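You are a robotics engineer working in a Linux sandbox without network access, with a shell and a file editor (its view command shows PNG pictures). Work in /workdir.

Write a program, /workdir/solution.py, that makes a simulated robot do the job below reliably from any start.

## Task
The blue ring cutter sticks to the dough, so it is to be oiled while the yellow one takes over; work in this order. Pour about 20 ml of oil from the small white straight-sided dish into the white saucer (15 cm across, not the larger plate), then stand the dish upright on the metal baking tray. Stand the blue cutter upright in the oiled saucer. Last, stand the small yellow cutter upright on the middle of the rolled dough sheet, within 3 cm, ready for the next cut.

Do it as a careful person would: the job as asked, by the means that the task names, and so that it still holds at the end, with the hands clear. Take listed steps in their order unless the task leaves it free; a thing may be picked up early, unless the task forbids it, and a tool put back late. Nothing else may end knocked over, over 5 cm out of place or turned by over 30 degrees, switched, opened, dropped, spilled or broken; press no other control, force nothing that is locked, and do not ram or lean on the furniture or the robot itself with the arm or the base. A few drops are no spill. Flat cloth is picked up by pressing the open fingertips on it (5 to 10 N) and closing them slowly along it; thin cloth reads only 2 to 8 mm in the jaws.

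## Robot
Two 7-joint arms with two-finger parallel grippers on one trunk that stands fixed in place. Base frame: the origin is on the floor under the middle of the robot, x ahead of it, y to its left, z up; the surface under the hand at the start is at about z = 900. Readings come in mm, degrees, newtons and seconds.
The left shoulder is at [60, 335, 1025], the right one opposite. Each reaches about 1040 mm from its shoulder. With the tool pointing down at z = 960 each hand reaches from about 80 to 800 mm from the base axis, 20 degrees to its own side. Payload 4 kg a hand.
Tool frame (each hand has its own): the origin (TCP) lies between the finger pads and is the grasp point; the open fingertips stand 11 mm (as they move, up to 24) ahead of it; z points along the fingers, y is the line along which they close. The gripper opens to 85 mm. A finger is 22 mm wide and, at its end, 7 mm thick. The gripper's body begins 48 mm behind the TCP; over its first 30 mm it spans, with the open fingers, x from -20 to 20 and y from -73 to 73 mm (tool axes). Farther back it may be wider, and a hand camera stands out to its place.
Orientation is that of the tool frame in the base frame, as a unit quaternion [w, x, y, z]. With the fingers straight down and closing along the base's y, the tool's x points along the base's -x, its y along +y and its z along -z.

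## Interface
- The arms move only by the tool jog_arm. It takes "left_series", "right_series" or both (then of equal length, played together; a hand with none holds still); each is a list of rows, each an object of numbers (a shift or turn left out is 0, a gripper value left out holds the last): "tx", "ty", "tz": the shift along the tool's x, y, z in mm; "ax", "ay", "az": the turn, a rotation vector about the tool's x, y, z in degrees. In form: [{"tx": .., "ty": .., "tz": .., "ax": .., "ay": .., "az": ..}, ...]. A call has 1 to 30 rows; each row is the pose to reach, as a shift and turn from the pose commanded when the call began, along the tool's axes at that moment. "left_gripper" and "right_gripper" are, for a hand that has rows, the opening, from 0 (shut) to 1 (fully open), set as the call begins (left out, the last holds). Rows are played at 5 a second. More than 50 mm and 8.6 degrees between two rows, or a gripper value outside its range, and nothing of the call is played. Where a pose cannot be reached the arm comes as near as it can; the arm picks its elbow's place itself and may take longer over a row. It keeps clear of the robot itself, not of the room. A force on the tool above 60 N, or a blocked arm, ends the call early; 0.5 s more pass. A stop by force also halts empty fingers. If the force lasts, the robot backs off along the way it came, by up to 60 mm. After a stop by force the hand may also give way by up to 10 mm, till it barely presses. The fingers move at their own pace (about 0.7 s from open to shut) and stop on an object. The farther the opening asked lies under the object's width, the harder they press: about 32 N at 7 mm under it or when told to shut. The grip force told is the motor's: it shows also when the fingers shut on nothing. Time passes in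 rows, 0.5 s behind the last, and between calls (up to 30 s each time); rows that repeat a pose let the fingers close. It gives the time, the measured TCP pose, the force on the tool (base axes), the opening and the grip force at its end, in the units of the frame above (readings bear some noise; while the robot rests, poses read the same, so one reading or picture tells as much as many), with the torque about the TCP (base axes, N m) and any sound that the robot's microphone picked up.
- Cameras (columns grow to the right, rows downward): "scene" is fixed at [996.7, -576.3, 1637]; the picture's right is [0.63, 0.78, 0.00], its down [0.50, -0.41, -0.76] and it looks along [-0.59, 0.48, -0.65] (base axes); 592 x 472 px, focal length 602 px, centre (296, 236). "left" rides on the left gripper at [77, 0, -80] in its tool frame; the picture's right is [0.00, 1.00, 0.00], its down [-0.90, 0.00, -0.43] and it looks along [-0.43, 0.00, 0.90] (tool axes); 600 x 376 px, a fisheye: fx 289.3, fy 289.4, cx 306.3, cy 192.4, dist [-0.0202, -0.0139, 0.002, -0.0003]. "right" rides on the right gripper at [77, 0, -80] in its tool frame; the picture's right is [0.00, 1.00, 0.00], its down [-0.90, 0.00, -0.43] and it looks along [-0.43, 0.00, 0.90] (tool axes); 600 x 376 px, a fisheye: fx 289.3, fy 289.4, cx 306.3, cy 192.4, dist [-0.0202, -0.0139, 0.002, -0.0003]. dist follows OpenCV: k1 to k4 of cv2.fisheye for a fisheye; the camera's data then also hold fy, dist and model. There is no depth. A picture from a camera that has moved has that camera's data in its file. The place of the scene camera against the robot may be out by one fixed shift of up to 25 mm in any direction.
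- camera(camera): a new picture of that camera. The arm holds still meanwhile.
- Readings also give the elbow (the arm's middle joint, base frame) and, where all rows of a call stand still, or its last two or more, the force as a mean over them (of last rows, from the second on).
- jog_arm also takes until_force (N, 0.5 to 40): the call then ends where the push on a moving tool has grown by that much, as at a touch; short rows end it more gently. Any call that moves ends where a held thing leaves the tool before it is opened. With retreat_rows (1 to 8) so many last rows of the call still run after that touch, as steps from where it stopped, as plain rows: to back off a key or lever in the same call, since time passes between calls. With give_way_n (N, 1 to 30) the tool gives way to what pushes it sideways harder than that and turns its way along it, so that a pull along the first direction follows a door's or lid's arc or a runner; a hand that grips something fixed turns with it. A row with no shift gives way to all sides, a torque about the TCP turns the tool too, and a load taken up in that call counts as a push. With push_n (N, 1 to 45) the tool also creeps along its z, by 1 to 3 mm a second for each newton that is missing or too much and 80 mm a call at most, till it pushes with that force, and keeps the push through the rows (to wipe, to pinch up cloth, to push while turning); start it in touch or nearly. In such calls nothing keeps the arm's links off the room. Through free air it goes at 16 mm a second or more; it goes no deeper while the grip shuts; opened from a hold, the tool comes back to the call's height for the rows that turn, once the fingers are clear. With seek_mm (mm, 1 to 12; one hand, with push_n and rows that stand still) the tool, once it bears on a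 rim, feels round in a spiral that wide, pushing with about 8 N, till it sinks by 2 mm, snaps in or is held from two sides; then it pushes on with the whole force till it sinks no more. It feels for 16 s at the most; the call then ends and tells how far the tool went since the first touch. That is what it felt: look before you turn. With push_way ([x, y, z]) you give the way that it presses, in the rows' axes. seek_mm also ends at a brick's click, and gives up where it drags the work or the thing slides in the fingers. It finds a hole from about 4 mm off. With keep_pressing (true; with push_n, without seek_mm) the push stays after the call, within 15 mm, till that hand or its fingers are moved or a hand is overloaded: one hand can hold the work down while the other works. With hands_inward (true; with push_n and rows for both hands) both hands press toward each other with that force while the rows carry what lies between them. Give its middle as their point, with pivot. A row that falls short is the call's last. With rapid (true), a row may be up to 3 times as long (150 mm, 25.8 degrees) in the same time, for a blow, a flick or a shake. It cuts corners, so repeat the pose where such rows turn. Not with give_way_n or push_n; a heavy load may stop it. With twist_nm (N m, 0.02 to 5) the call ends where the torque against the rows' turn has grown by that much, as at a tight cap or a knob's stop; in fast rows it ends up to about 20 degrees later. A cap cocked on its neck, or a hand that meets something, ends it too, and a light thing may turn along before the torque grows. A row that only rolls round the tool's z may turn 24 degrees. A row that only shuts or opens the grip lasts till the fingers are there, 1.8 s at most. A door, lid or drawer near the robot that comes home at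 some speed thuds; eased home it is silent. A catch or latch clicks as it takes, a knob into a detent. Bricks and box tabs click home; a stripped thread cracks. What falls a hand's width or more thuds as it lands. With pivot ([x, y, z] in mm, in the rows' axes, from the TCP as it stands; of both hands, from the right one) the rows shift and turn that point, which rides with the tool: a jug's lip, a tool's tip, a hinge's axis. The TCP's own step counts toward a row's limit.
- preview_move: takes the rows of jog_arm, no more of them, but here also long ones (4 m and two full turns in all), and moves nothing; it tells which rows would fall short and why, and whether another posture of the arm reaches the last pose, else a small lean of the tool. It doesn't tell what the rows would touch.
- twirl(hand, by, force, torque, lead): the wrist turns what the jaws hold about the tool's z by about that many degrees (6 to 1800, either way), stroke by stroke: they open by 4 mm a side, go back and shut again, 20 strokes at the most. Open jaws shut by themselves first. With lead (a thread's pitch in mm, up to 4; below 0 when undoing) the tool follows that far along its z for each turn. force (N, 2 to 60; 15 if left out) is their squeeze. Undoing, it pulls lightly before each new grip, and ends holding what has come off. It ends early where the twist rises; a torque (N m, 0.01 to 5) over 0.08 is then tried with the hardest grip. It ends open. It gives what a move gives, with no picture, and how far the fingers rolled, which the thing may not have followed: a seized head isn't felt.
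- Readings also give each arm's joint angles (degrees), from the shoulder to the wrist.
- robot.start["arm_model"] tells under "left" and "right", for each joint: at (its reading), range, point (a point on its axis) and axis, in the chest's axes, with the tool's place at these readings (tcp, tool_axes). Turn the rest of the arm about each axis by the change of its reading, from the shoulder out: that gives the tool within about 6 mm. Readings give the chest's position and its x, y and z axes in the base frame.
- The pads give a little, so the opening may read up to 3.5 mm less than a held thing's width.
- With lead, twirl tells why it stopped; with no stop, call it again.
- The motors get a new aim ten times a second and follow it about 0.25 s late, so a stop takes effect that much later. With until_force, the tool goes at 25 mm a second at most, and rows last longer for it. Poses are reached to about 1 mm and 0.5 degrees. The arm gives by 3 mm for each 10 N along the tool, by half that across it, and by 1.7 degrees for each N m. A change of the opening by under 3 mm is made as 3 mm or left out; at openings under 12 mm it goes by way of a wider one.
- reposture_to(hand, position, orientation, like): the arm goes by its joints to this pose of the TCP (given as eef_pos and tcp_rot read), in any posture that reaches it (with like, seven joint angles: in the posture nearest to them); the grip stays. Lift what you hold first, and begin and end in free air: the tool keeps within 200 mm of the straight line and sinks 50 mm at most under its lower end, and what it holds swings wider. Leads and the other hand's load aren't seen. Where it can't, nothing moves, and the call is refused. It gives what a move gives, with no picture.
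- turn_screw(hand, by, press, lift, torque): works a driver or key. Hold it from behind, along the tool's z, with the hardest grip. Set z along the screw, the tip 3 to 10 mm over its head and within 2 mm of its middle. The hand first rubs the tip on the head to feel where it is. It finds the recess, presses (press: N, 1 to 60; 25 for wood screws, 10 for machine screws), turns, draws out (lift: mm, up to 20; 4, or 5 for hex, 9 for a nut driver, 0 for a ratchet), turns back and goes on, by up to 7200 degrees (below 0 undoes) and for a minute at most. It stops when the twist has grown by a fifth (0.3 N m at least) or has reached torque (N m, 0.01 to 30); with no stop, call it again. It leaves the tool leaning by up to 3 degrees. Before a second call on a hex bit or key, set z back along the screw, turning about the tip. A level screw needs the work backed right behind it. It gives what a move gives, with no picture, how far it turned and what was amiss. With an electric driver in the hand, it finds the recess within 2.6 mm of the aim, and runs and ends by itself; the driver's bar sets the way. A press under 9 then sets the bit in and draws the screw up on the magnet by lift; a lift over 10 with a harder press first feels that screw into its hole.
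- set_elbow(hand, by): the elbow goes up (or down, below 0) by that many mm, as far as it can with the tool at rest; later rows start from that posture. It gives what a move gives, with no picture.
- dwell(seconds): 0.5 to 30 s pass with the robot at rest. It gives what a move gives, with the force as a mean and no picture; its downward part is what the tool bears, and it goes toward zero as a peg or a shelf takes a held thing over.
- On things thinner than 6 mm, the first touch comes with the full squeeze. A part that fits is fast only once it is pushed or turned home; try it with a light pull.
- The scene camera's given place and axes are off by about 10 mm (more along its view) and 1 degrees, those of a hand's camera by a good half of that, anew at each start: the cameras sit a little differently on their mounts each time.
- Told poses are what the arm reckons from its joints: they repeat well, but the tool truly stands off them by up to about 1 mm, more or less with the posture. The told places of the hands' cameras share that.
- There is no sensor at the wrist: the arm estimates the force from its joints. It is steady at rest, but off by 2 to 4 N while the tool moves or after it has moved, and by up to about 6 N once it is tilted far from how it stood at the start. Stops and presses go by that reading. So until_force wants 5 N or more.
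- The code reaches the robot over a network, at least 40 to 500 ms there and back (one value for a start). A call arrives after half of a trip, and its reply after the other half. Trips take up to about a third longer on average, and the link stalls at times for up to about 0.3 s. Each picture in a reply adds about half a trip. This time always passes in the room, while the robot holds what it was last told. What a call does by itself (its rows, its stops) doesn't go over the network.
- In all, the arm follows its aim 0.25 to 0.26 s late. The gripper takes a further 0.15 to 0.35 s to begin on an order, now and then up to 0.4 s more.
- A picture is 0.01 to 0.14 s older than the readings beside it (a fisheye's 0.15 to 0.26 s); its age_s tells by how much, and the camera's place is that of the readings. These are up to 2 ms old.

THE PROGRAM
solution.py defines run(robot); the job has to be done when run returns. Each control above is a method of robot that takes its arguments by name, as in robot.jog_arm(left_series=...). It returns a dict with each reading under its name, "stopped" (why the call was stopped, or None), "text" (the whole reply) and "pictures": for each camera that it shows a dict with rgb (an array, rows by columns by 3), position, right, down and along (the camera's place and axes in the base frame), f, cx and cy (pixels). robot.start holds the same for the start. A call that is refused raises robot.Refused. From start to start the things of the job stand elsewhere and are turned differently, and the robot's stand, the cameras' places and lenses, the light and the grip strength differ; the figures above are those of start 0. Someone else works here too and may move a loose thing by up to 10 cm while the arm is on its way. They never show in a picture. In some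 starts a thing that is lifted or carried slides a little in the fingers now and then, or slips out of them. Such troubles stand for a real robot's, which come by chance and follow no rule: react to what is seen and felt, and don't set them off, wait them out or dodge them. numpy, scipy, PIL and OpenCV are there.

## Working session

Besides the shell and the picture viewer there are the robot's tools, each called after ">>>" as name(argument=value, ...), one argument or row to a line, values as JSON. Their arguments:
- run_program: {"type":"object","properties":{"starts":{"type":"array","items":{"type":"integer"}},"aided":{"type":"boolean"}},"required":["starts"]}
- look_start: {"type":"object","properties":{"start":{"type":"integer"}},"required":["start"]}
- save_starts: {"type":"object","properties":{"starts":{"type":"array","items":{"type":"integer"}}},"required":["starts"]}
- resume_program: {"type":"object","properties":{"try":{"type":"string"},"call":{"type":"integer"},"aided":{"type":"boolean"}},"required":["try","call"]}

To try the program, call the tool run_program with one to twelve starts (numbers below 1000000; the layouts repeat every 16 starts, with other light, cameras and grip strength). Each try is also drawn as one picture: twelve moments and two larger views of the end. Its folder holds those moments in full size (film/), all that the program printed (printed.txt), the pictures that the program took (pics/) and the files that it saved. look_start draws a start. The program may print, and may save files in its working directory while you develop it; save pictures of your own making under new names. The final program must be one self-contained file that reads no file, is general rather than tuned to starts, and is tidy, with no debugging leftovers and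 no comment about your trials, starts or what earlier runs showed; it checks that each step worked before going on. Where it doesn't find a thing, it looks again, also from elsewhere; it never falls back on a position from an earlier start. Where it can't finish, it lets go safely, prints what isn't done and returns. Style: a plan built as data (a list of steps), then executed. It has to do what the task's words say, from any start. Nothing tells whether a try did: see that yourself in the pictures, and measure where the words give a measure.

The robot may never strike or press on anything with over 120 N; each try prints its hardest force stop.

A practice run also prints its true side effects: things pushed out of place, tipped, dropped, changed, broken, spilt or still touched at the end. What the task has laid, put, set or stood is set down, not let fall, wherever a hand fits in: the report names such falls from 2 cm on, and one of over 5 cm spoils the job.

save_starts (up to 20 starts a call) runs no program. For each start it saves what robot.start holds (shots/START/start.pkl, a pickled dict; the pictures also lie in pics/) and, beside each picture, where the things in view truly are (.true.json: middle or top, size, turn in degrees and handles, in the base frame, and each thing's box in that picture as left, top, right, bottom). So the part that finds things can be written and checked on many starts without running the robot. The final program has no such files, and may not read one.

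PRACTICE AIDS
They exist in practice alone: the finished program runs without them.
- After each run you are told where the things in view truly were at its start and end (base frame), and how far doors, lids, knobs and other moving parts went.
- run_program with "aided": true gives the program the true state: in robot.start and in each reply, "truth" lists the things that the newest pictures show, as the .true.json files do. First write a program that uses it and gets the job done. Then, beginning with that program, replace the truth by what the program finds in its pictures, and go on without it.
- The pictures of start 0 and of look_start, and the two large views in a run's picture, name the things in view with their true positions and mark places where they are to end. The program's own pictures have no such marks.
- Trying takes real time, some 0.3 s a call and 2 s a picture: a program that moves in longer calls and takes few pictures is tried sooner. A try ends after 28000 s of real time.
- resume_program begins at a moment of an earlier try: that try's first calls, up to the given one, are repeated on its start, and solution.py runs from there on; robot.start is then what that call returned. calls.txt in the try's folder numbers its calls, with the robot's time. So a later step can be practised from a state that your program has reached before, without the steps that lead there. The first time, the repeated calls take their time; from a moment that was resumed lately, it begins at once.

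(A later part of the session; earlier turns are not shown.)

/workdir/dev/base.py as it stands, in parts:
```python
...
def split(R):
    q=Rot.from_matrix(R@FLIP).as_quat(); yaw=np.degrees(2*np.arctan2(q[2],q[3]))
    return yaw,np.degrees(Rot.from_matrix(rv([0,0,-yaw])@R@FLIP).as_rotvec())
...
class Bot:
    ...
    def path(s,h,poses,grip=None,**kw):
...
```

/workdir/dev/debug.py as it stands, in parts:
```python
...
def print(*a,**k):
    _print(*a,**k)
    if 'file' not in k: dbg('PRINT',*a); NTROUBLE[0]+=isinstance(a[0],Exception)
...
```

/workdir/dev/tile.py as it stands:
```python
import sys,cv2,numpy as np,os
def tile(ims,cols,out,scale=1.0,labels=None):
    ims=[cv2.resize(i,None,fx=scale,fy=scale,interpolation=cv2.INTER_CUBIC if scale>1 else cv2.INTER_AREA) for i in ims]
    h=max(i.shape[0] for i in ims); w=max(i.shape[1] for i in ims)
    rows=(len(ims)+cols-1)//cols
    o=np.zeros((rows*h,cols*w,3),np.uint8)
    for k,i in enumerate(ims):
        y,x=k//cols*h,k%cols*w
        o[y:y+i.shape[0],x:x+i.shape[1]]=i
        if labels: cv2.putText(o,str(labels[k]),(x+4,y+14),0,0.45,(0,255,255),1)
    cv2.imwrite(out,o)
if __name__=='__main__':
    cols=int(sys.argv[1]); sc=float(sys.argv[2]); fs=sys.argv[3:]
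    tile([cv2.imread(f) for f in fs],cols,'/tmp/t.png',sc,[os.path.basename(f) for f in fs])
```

View /tmp/end.png

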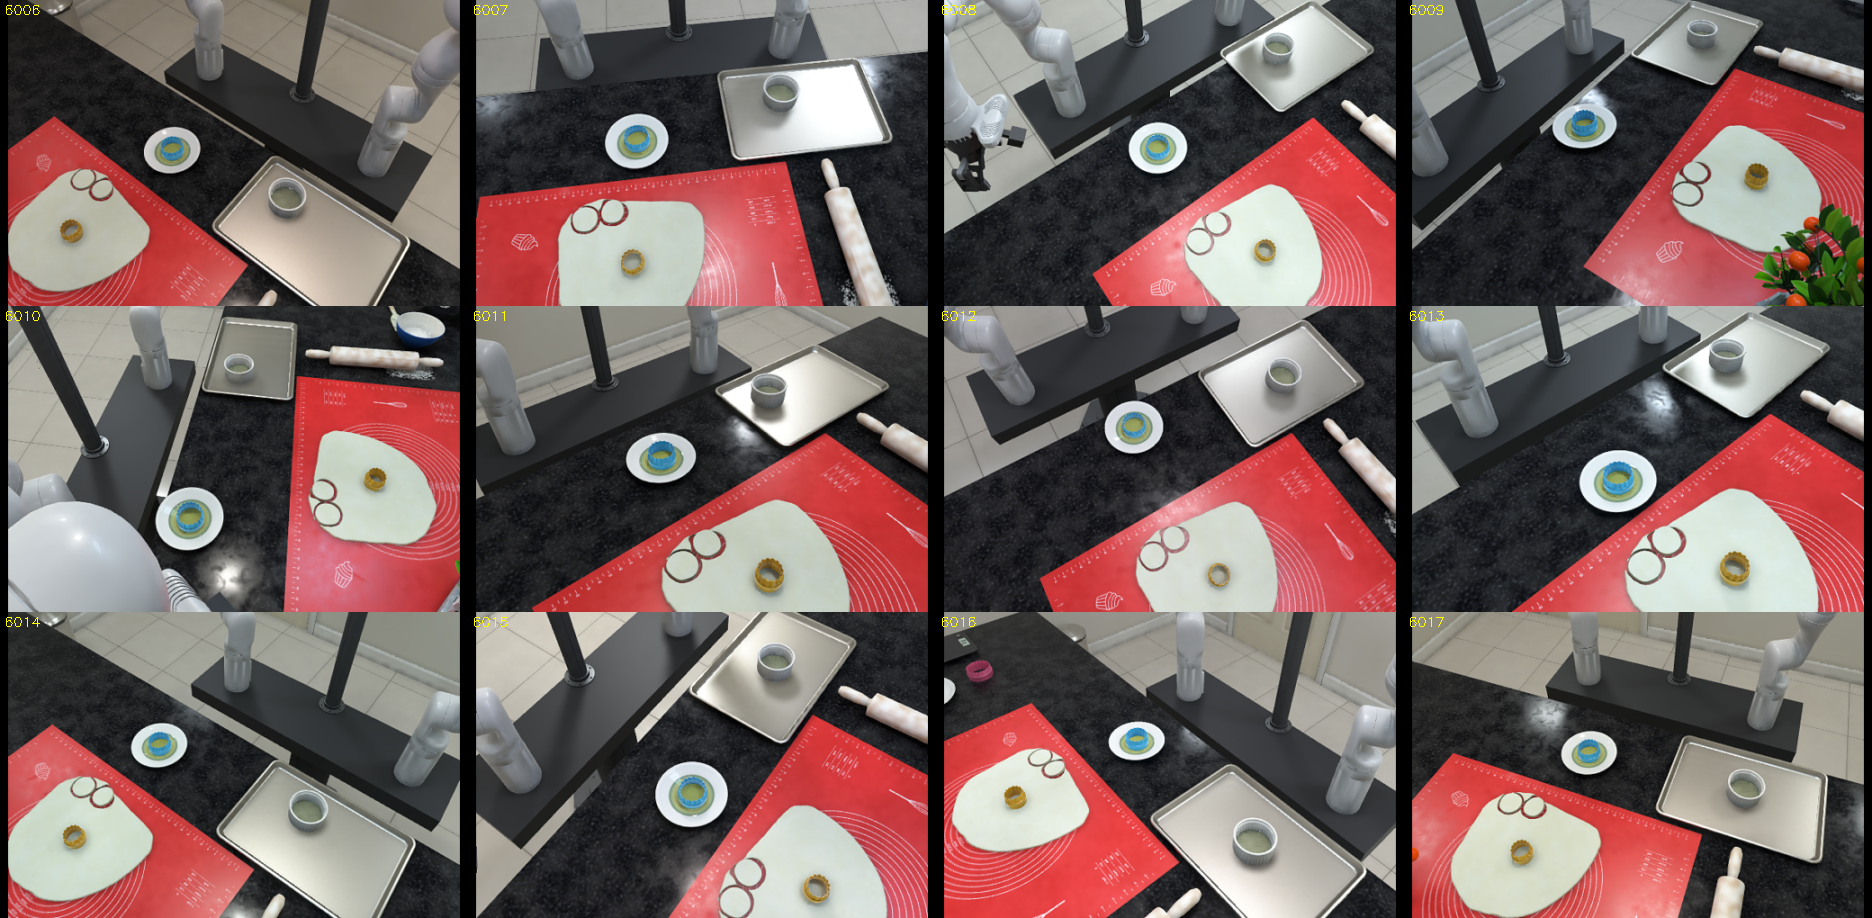

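View /workdir/runs/053_start6016/film.png

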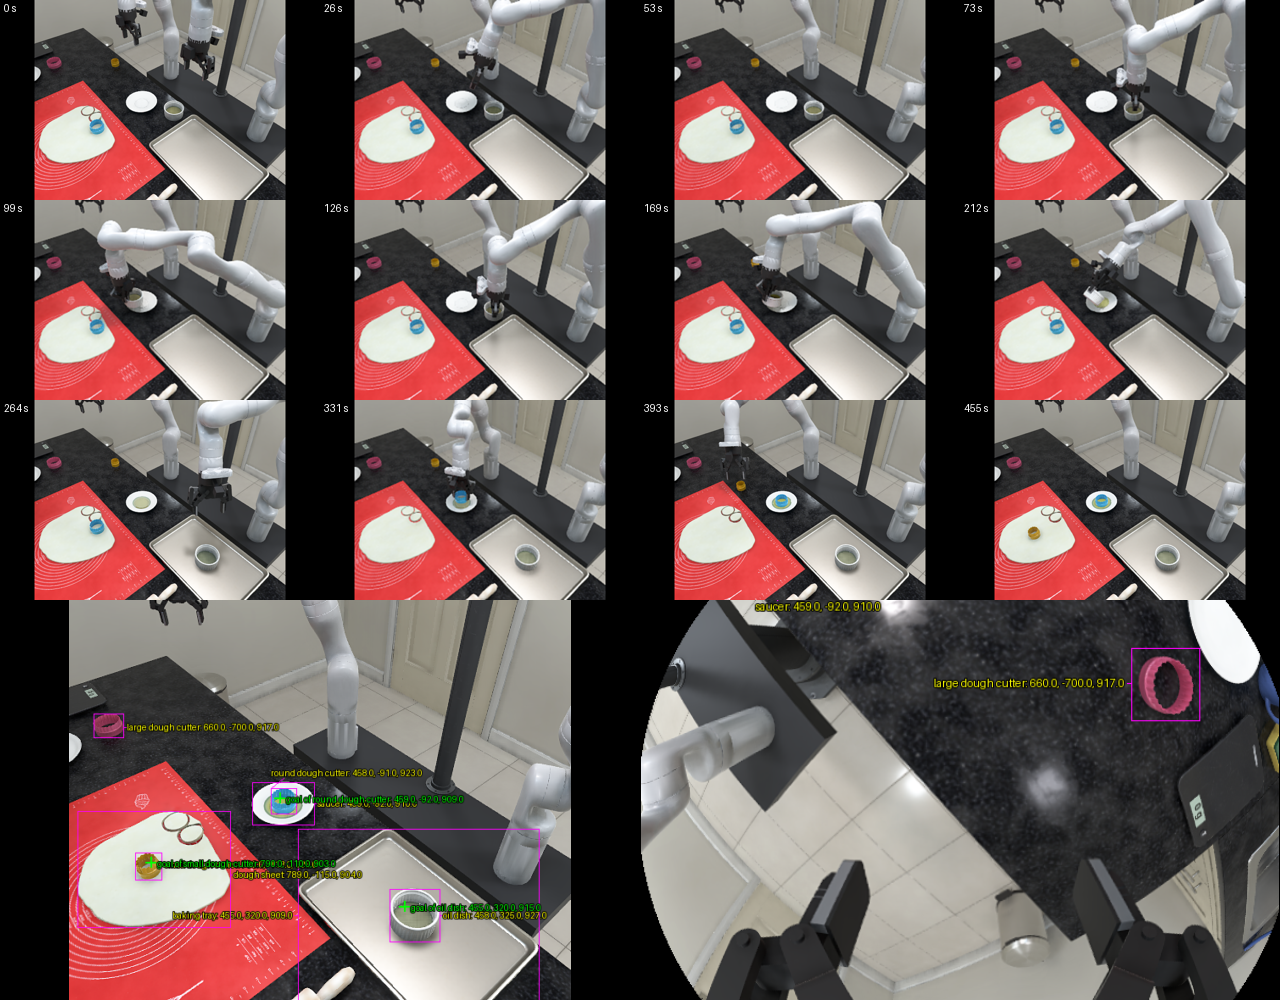

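```bash
cd /workdir && cmp final_053.py solution.py && python3 - <<'E'
import sys,glob,cv2,os
sys.path.insert(0,'dev')
from tile import tile
fs=[f'runs/053_start{s}/pics/{k}_right.png' for s,ks in((6007,(139,143)),(6010,(134,138)),(6013,(144,148)),(6015,(141,145)),(6016,(198,207))) for k in ks]
tile([cv2.imread(f) for f in fs],4,'/tmp/t.png',0.7,[f[14:18]+' '+f[-13:] for f in fs])
E
```

```text
(no output)
```

View /tmp/t.png

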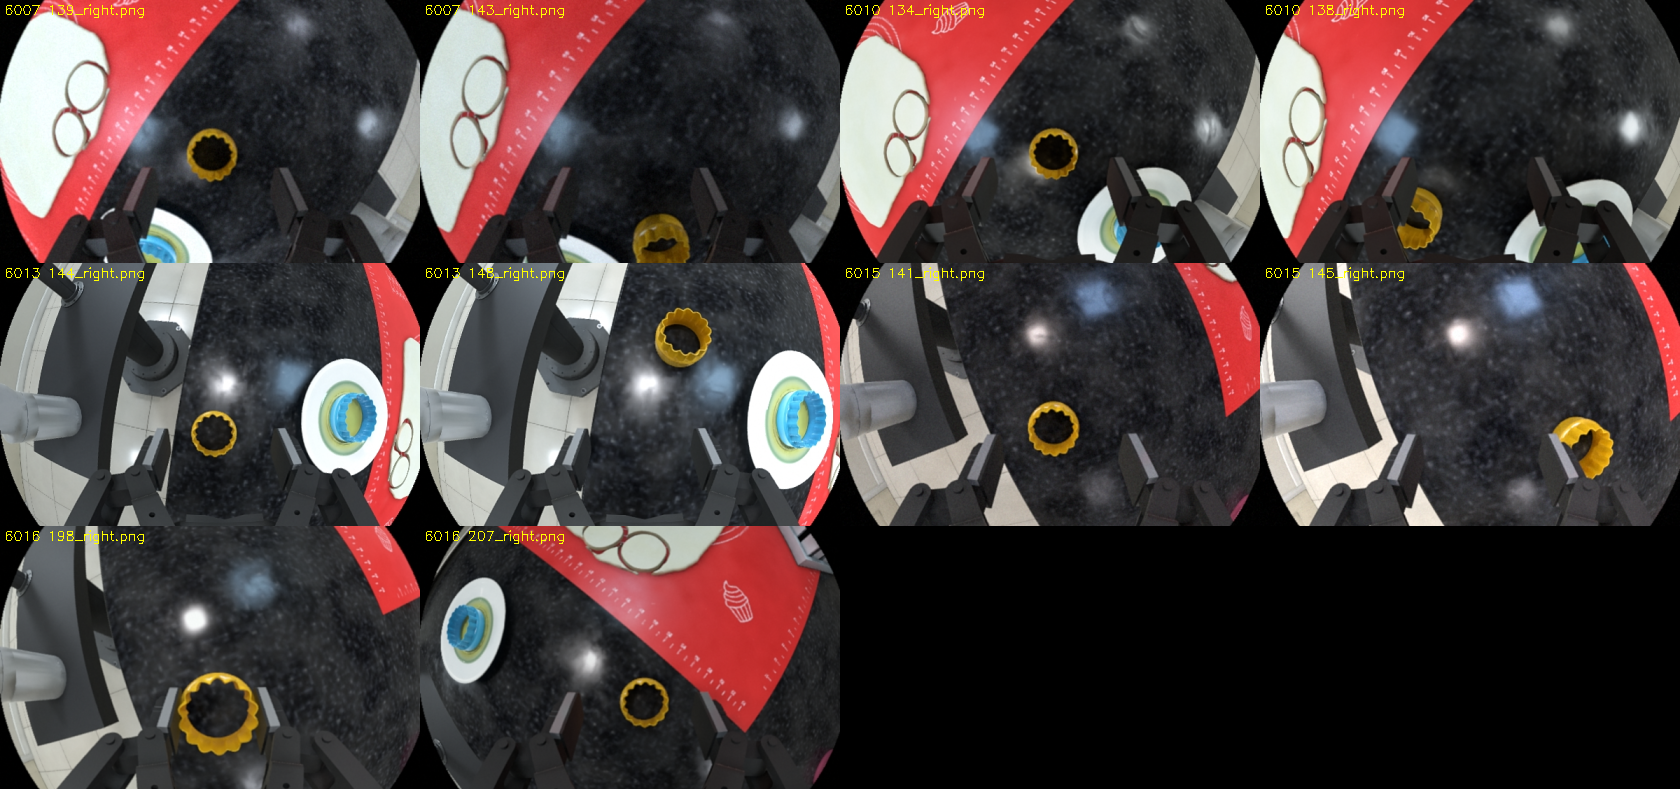

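>>> run_program(
  starts=[5017,5016,5015,1006,4011,2018],
  aided=false,
)

```text
start 5017: the program ran to its end; ended at 358 s after 150 calls; force stops 0; side effects: none; picture: runs/054_start5017/film.png
truly, at the start (base frame, mm): oil dish middle [582.0, 86.0, 923.0], turned -9.0 degrees; saucer middle [443.0, -124.0, 910.0], turned -85.0 degrees; baking tray middle [505.0, 370.0, 909.0], turned -90.0 degrees; round dough cutter middle [752.0, -32.0, 925.0], turned -83.0 degrees; small dough cutter middle [602.0, -417.0, 917.0], turned -87.0 degrees; dough sheet middle [839.0, -66.0, 904.0]
truly, at the end (base frame, mm): oil dish middle [506.0, 375.0, 927.0], turned 28.0 degrees; saucer middle [443.0, -124.0, 910.0], turned -85.0 degrees; baking tray middle [505.0, 370.0, 909.0], turned -90.0 degrees; round dough cutter middle [443.0, -124.0, 923.0], turned -77.0 degrees; small dough cutter middle [842.0, -62.0, 925.0], turned -78.0 degrees; dough sheet middle [839.0, -66.0, 905.0]; large dough cutter middle [710.0, -650.0, 917.0], turned -40.0 degrees
truly, parts that move: top left chest drawer slides from 0 (shut) to 475 (open) mm: 0 at the start, 0 to 0 on the way, 0 at the end; second left chest drawer slides from 0 (shut) to 475 (open) mm: 0 at the start, 0 to 0 on the way, 0 at the end; right table cupboard door turns from 0 (shut) to 108 (open) degrees: 0 at the start, 0 to 0 on the way, 0 at the end
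the saucer holds 20.0 ml of oil
the oil dish stands 4 mm from the baking tray's middle, tilted by 1 degrees
the blue cutter stands 1 mm from the saucer's middle, tilted by 1 degrees
the yellow cutter stands 1 mm from the dough sheet's middle, tilted by 2 degrees

start 5016: the program ran to its end; ended at 301 s after 133 calls; force stops 0; side effects: none; picture: runs/054_start5016/film.png
truly, at the start (base frame, mm): oil dish middle [480.0, -23.0, 923.0], turned 65.0 degrees; saucer middle [431.0, -249.0, 910.0], turned 134.0 degrees; baking tray middle [411.0, 271.0, 909.0], turned 89.0 degrees; round dough cutter middle [702.0, -182.0, 925.0], turned -83.0 degrees; small dough cutter middle [497.0, -608.0, 917.0], turned -56.0 degrees; dough sheet middle [789.0, -216.0, 904.0]; dough scrap middle [652.0, -295.0, 904.0]; dough round middle [674.0, -254.0, 906.0]; dough round middle [684.0, -314.0, 905.0]
truly, at the end (base frame, mm): oil dish middle [374.0, 224.0, 927.0], turned 106.0 degrees; saucer middle [431.0, -249.0, 910.0], turned 134.0 degrees; baking tray middle [411.0, 271.0, 909.0], turned 89.0 degrees; round dough cutter middle [431.0, -250.0, 923.0], turned -24.0 degrees; small dough cutter middle [792.0, -214.0, 925.0], turned -13.0 degrees; dough sheet middle [789.0, -216.0, 904.0]; large dough cutter middle [660.0, -800.0, 917.0], turned -40.0 degrees
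truly, parts that move: kitchen scale tare button slides from 0 (shut) to 2 (open) mm: -0 at the start, -0 to -0 on the way, -0 at the end
the saucer holds 19.8 ml of oil
the oil dish stands 60 mm from the baking tray's middle, tilted by 2 degrees
the blue cutter stands 2 mm from the saucer's middle, tilted by 4 degrees
the yellow cutter stands 1 mm from the dough sheet's middle, tilted by 1 degrees

start 5015: the program ran to its end; ended at 305 s after 159 calls; force stops 0; side effects: none; picture: runs/054_start5015/film.png
truly, at the start (base frame, mm): oil dish middle [459.0, 12.0, 923.0], turned 89.0 degrees; saucer middle [457.0, -142.0, 910.0], turned 91.0 degrees; baking tray middle [405.0, 270.0, 909.0], turned -90.0 degrees; round dough cutter middle [652.0, -132.0, 925.0], turned -83.0 degrees; small dough cutter middle [473.0, -291.0, 917.0], turned -109.0 degrees; dough sheet middle [739.0, -166.0, 904.0]; dough scrap middle [602.0, -245.0, 904.0]
truly, at the end (base frame, mm): oil dish middle [404.0, 222.0, 927.0], turned 143.0 degrees; saucer middle [457.0, -142.0, 910.0], turned 91.0 degrees; baking tray middle [405.0, 270.0, 909.0], turned -90.0 degrees; round dough cutter middle [457.0, -140.0, 923.0], turned -76.0 degrees; small dough cutter middle [743.0, -162.0, 925.0], turned -156.0 degrees; dough sheet middle [739.0, -166.0, 904.0]; large dough cutter middle [610.0, -750.0, 917.0], turned -40.0 degrees; top left chest drawer middle [498.0, 525.0, 780.0], slid to 0.0 (shut 0.0, open 475.0)
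truly, parts that move: top left chest drawer slides from 0 (shut) to 475 (open) mm: 0 at the start, 0 to 0 on the way, 0 at the end
the saucer holds 20.6 ml of oil
the oil dish stands 42 mm from the baking tray's middle, tilted by 1 degrees
the blue cutter stands 2 mm from the saucer's middle, tilted by 1 degrees
the yellow cutter is not between the fingers
the yellow cutter stands 1 mm from the dough sheet's middle, tilted by 0 degrees

start 1006: the program ran to its end; ended at 293 s after 140 calls; force stops 0; side effects: none; picture: runs/054_start1006/film.png
truly, at the start (base frame, mm): oil dish middle [432.0, -46.0, 923.0], turned 74.0 degrees; saucer middle [527.0, -247.0, 910.0], turned 90.0 degrees; baking tray middle [505.0, 220.0, 909.0], turned -90.0 degrees; round dough cutter middle [752.0, -182.0, 925.0], turned -83.0 degrees; small dough cutter middle [422.0, -505.0, 917.0], turned -114.0 degrees; dough sheet middle [839.0, -216.0, 904.0]; dough scrap middle [702.0, -295.0, 904.0]; dough round middle [724.0, -254.0, 906.0]
truly, at the end (base frame, mm): oil dish middle [469.0, 170.0, 927.0], turned 109.0 degrees; saucer middle [527.0, -247.0, 910.0], turned 90.0 degrees; baking tray middle [505.0, 220.0, 909.0], turned -90.0 degrees; round dough cutter middle [530.0, -248.0, 923.0], turned -56.0 degrees; small dough cutter middle [843.0, -214.0, 925.0], turned -150.0 degrees; dough sheet middle [839.0, -216.0, 904.0]
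truly, parts that move: left table cupboard door turns from 0 (shut) to 108 (open) degrees: 0 at the start, 0 to 0 on the way, 0 at the end; top left chest drawer slides from 0 (shut) to 475 (open) mm: 0 at the start, 0 to 0 on the way, 0 at the end; right table cupboard door turns from 0 (shut) to 108 (open) degrees: 0 at the start, 0 to 0 on the way, 0 at the end
the saucer holds 19.2 ml of oil
the oil dish stands 59 mm from the baking tray's middle, tilted by 1 degrees
the blue cutter stands 3 mm from the saucer's middle, tilted by 2 degrees
the yellow cutter stands 1 mm from the dough sheet's middle, tilted by 2 degrees

start 4011: the program ran to its end; ended at 280 s after 139 calls; force stops 0; side effects: none; picture: runs/054_start4011/film.png
truly, at the start (base frame, mm): oil dish middle [550.0, 27.0, 923.0], turned -95.0 degrees; saucer middle [500.0, -110.0, 910.0], turned -90.0 degrees; baking tray middle [505.0, 320.0, 909.0], turned -90.0 degrees; round dough cutter middle [752.0, -82.0, 925.0], turned -83.0 degrees; small dough cutter middle [442.0, -233.0, 917.0], turned 150.0 degrees; dough sheet middle [839.0, -116.0, 904.0]
truly, at the end (base frame, mm): oil dish middle [505.0, 319.0, 927.0], turned -62.0 degrees; saucer middle [500.0, -110.0, 910.0], turned -90.0 degrees; baking tray middle [505.0, 320.0, 909.0], turned -90.0 degrees; round dough cutter middle [500.0, -111.0, 923.0], turned -68.0 degrees; small dough cutter middle [844.0, -112.0, 925.0], turned -118.0 degrees; dough sheet middle [839.0, -116.0, 904.0]; large dough cutter middle [710.0, -700.0, 917.0], turned -40.0 degrees
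truly, parts that move: top left chest drawer slides from 0 (shut) to 475 (open) mm: 0 at the start, 0 to 0 on the way, 0 at the end; second left chest drawer slides from 0 (shut) to 475 (open) mm: 0 at the start, 0 to 0 on the way, 0 at the end
the saucer holds 20.7 ml of oil
the oil dish stands 1 mm from the baking tray's middle, tilted by 1 degrees
the blue cutter stands 1 mm from the saucer's middle, tilted by 2 degrees
the yellow cutter stands 1 mm from the dough sheet's middle, tilted by 1 degrees

start 2018: the program ran to its end; ended at 260 s after 128 calls; force stops 0; side effects: none; picture: runs/054_start2018/film.png
truly, at the start (base frame, mm): oil dish middle [290.0, 58.0, 923.0], turned -171.0 degrees; saucer middle [360.0, -148.0, 910.0], turned 177.0 degrees; baking tray middle [316.0, 360.0, 909.0], turned -89.0 degrees; round dough cutter middle [602.0, -82.0, 925.0], turned -83.0 degrees; small dough cutter middle [308.0, -438.0, 917.0], turned -128.0 degrees; dough sheet middle [689.0, -116.0, 904.0]; dough scrap middle [552.0, -195.0, 904.0]; dough round middle [574.0, -154.0, 906.0]; dough round middle [584.0, -214.0, 905.0]
truly, at the end (base frame, mm): oil dish middle [350.0, 263.0, 927.0], turned -123.0 degrees; saucer middle [360.0, -148.0, 910.0], turned 177.0 degrees; baking tray middle [316.0, 360.0, 909.0], turned -89.0 degrees; round dough cutter middle [360.0, -148.0, 923.0], turned -77.0 degrees; small dough cutter middle [695.0, -111.0, 925.0], turned 155.0 degrees; dough sheet middle [689.0, -116.0, 904.0]; large dough cutter middle [560.0, -700.0, 917.0], turned -40.0 degrees
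the saucer holds 19.7 ml of oil
the oil dish stands 103 mm from the baking tray's middle, tilted by 1 degrees
the blue cutter stands 1 mm from the saucer's middle, tilted by 1 degrees
the yellow cutter stands 2 mm from the dough sheet's middle, tilted by 1 degrees
```

```bash
cd /workdir; cmp final_053.py solution.py && echo same; ls; wc -l solution.py; cat dev/tile.py
```

```text
same
__pycache__
dev
final.py
final_022.py
final_032.py
final_035.py
final_039.py
final_049.py
final_053.py
mk.sh
mont.py
pics
runs
shots
solution.py
src
src_016
src_019
src_030
src_035
src_039
src_053
start0
summ.py
1571 solution.py
import sys,cv2,numpy as np,os
def tile(ims,cols,out,scale=1.0,labels=None):
    ims=[cv2.resize(i,None,fx=scale,fy=scale,interpolation=cv2.INTER_CUBIC if scale>1 else cv2.INTER_AREA) for i in ims]
    h=max(i.shape[0] for i in ims); w=max(i.shape[1] for i in ims)
    rows=(len(ims)+cols-1)//cols
    o=np.zeros((rows*h,cols*w,3),np.uint8)
    for k,i in enumerate(ims):
        y,x=k//cols*h,k%cols*w
        o[y:y+i.shape[0],x:x+i.shape[1]]=i
        if labels: cv2.putText(o,str(labels[k]),(x+4,y+14),0,0.45,(0,255,255),1)
    cv2.imwrite(out,o)
if __name__=='__main__':
    cols=int(sys.argv[1]); sc=float(sys.argv[2]); fs=sys.argv[3:]
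    tile([cv2.imread(f) for f in fs],cols,'/tmp/t.png',sc,[os.path.basename(f) for f in fs])
```

```bash
cd /workdir; ls runs | tail -20; ls runs/054* | head -30
```

```text
051_start5017
052_start5017
053_start6006
053_start6007
053_start6008
053_start6009
053_start6010
053_start6011
053_start6012
053_start6013
053_start6014
053_start6015
053_start6016
053_start6017
054_start1006
054_start2018
054_start4011
054_start5015
054_start5016
054_start5017
runs/054_start1006:
calls.txt
film
film.png
pics
printed.txt
solution.py

runs/054_start2018:
calls.txt
film
film.png
pics
printed.txt
solution.py

runs/054_start4011:
calls.txt
film
film.png
pics
printed.txt
solution.py

runs/054_start5015:
calls.txt
film
film.png
pics
printed.txt
```

```bash
cd /workdir; ls runs/054_start5017/film; python3 - <<'E'
import sys,glob,cv2
sys.path.insert(0,'dev')
from tile import tile
ds=sorted(glob.glob('runs/054_start*'))
ims=[];lab=[]
for d in ds:
    f=sorted(glob.glob(d+'/film/*.png'))[-1]
    ims.append(cv2.imread(f)); lab.append(d.split('_start')[1])
    print(f,ims[-1].shape)
tile(ims,3,'/tmp/end054.png',1.0,lab)
E
```

```text
00_0s.png
01_30s.png
02_50s.png
03_70s.png
04_88s.png
05_112s.png
06_138s.png
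07_180s.png
08_216s.png
09_262s.png
10_310s.png
11_358s.png
runs/054_start1006/film/11_293s.png (400, 640, 3)
runs/054_start2018/film/11_260s.png (400, 640, 3)
runs/054_start4011/film/11_280s.png (400, 640, 3)
runs/054_start5015/film/11_305s.png (400, 640, 3)
runs/054_start5016/film/11_301s.png (400, 640, 3)
runs/054_start5017/film/11_358s.png (400, 640, 3)
```

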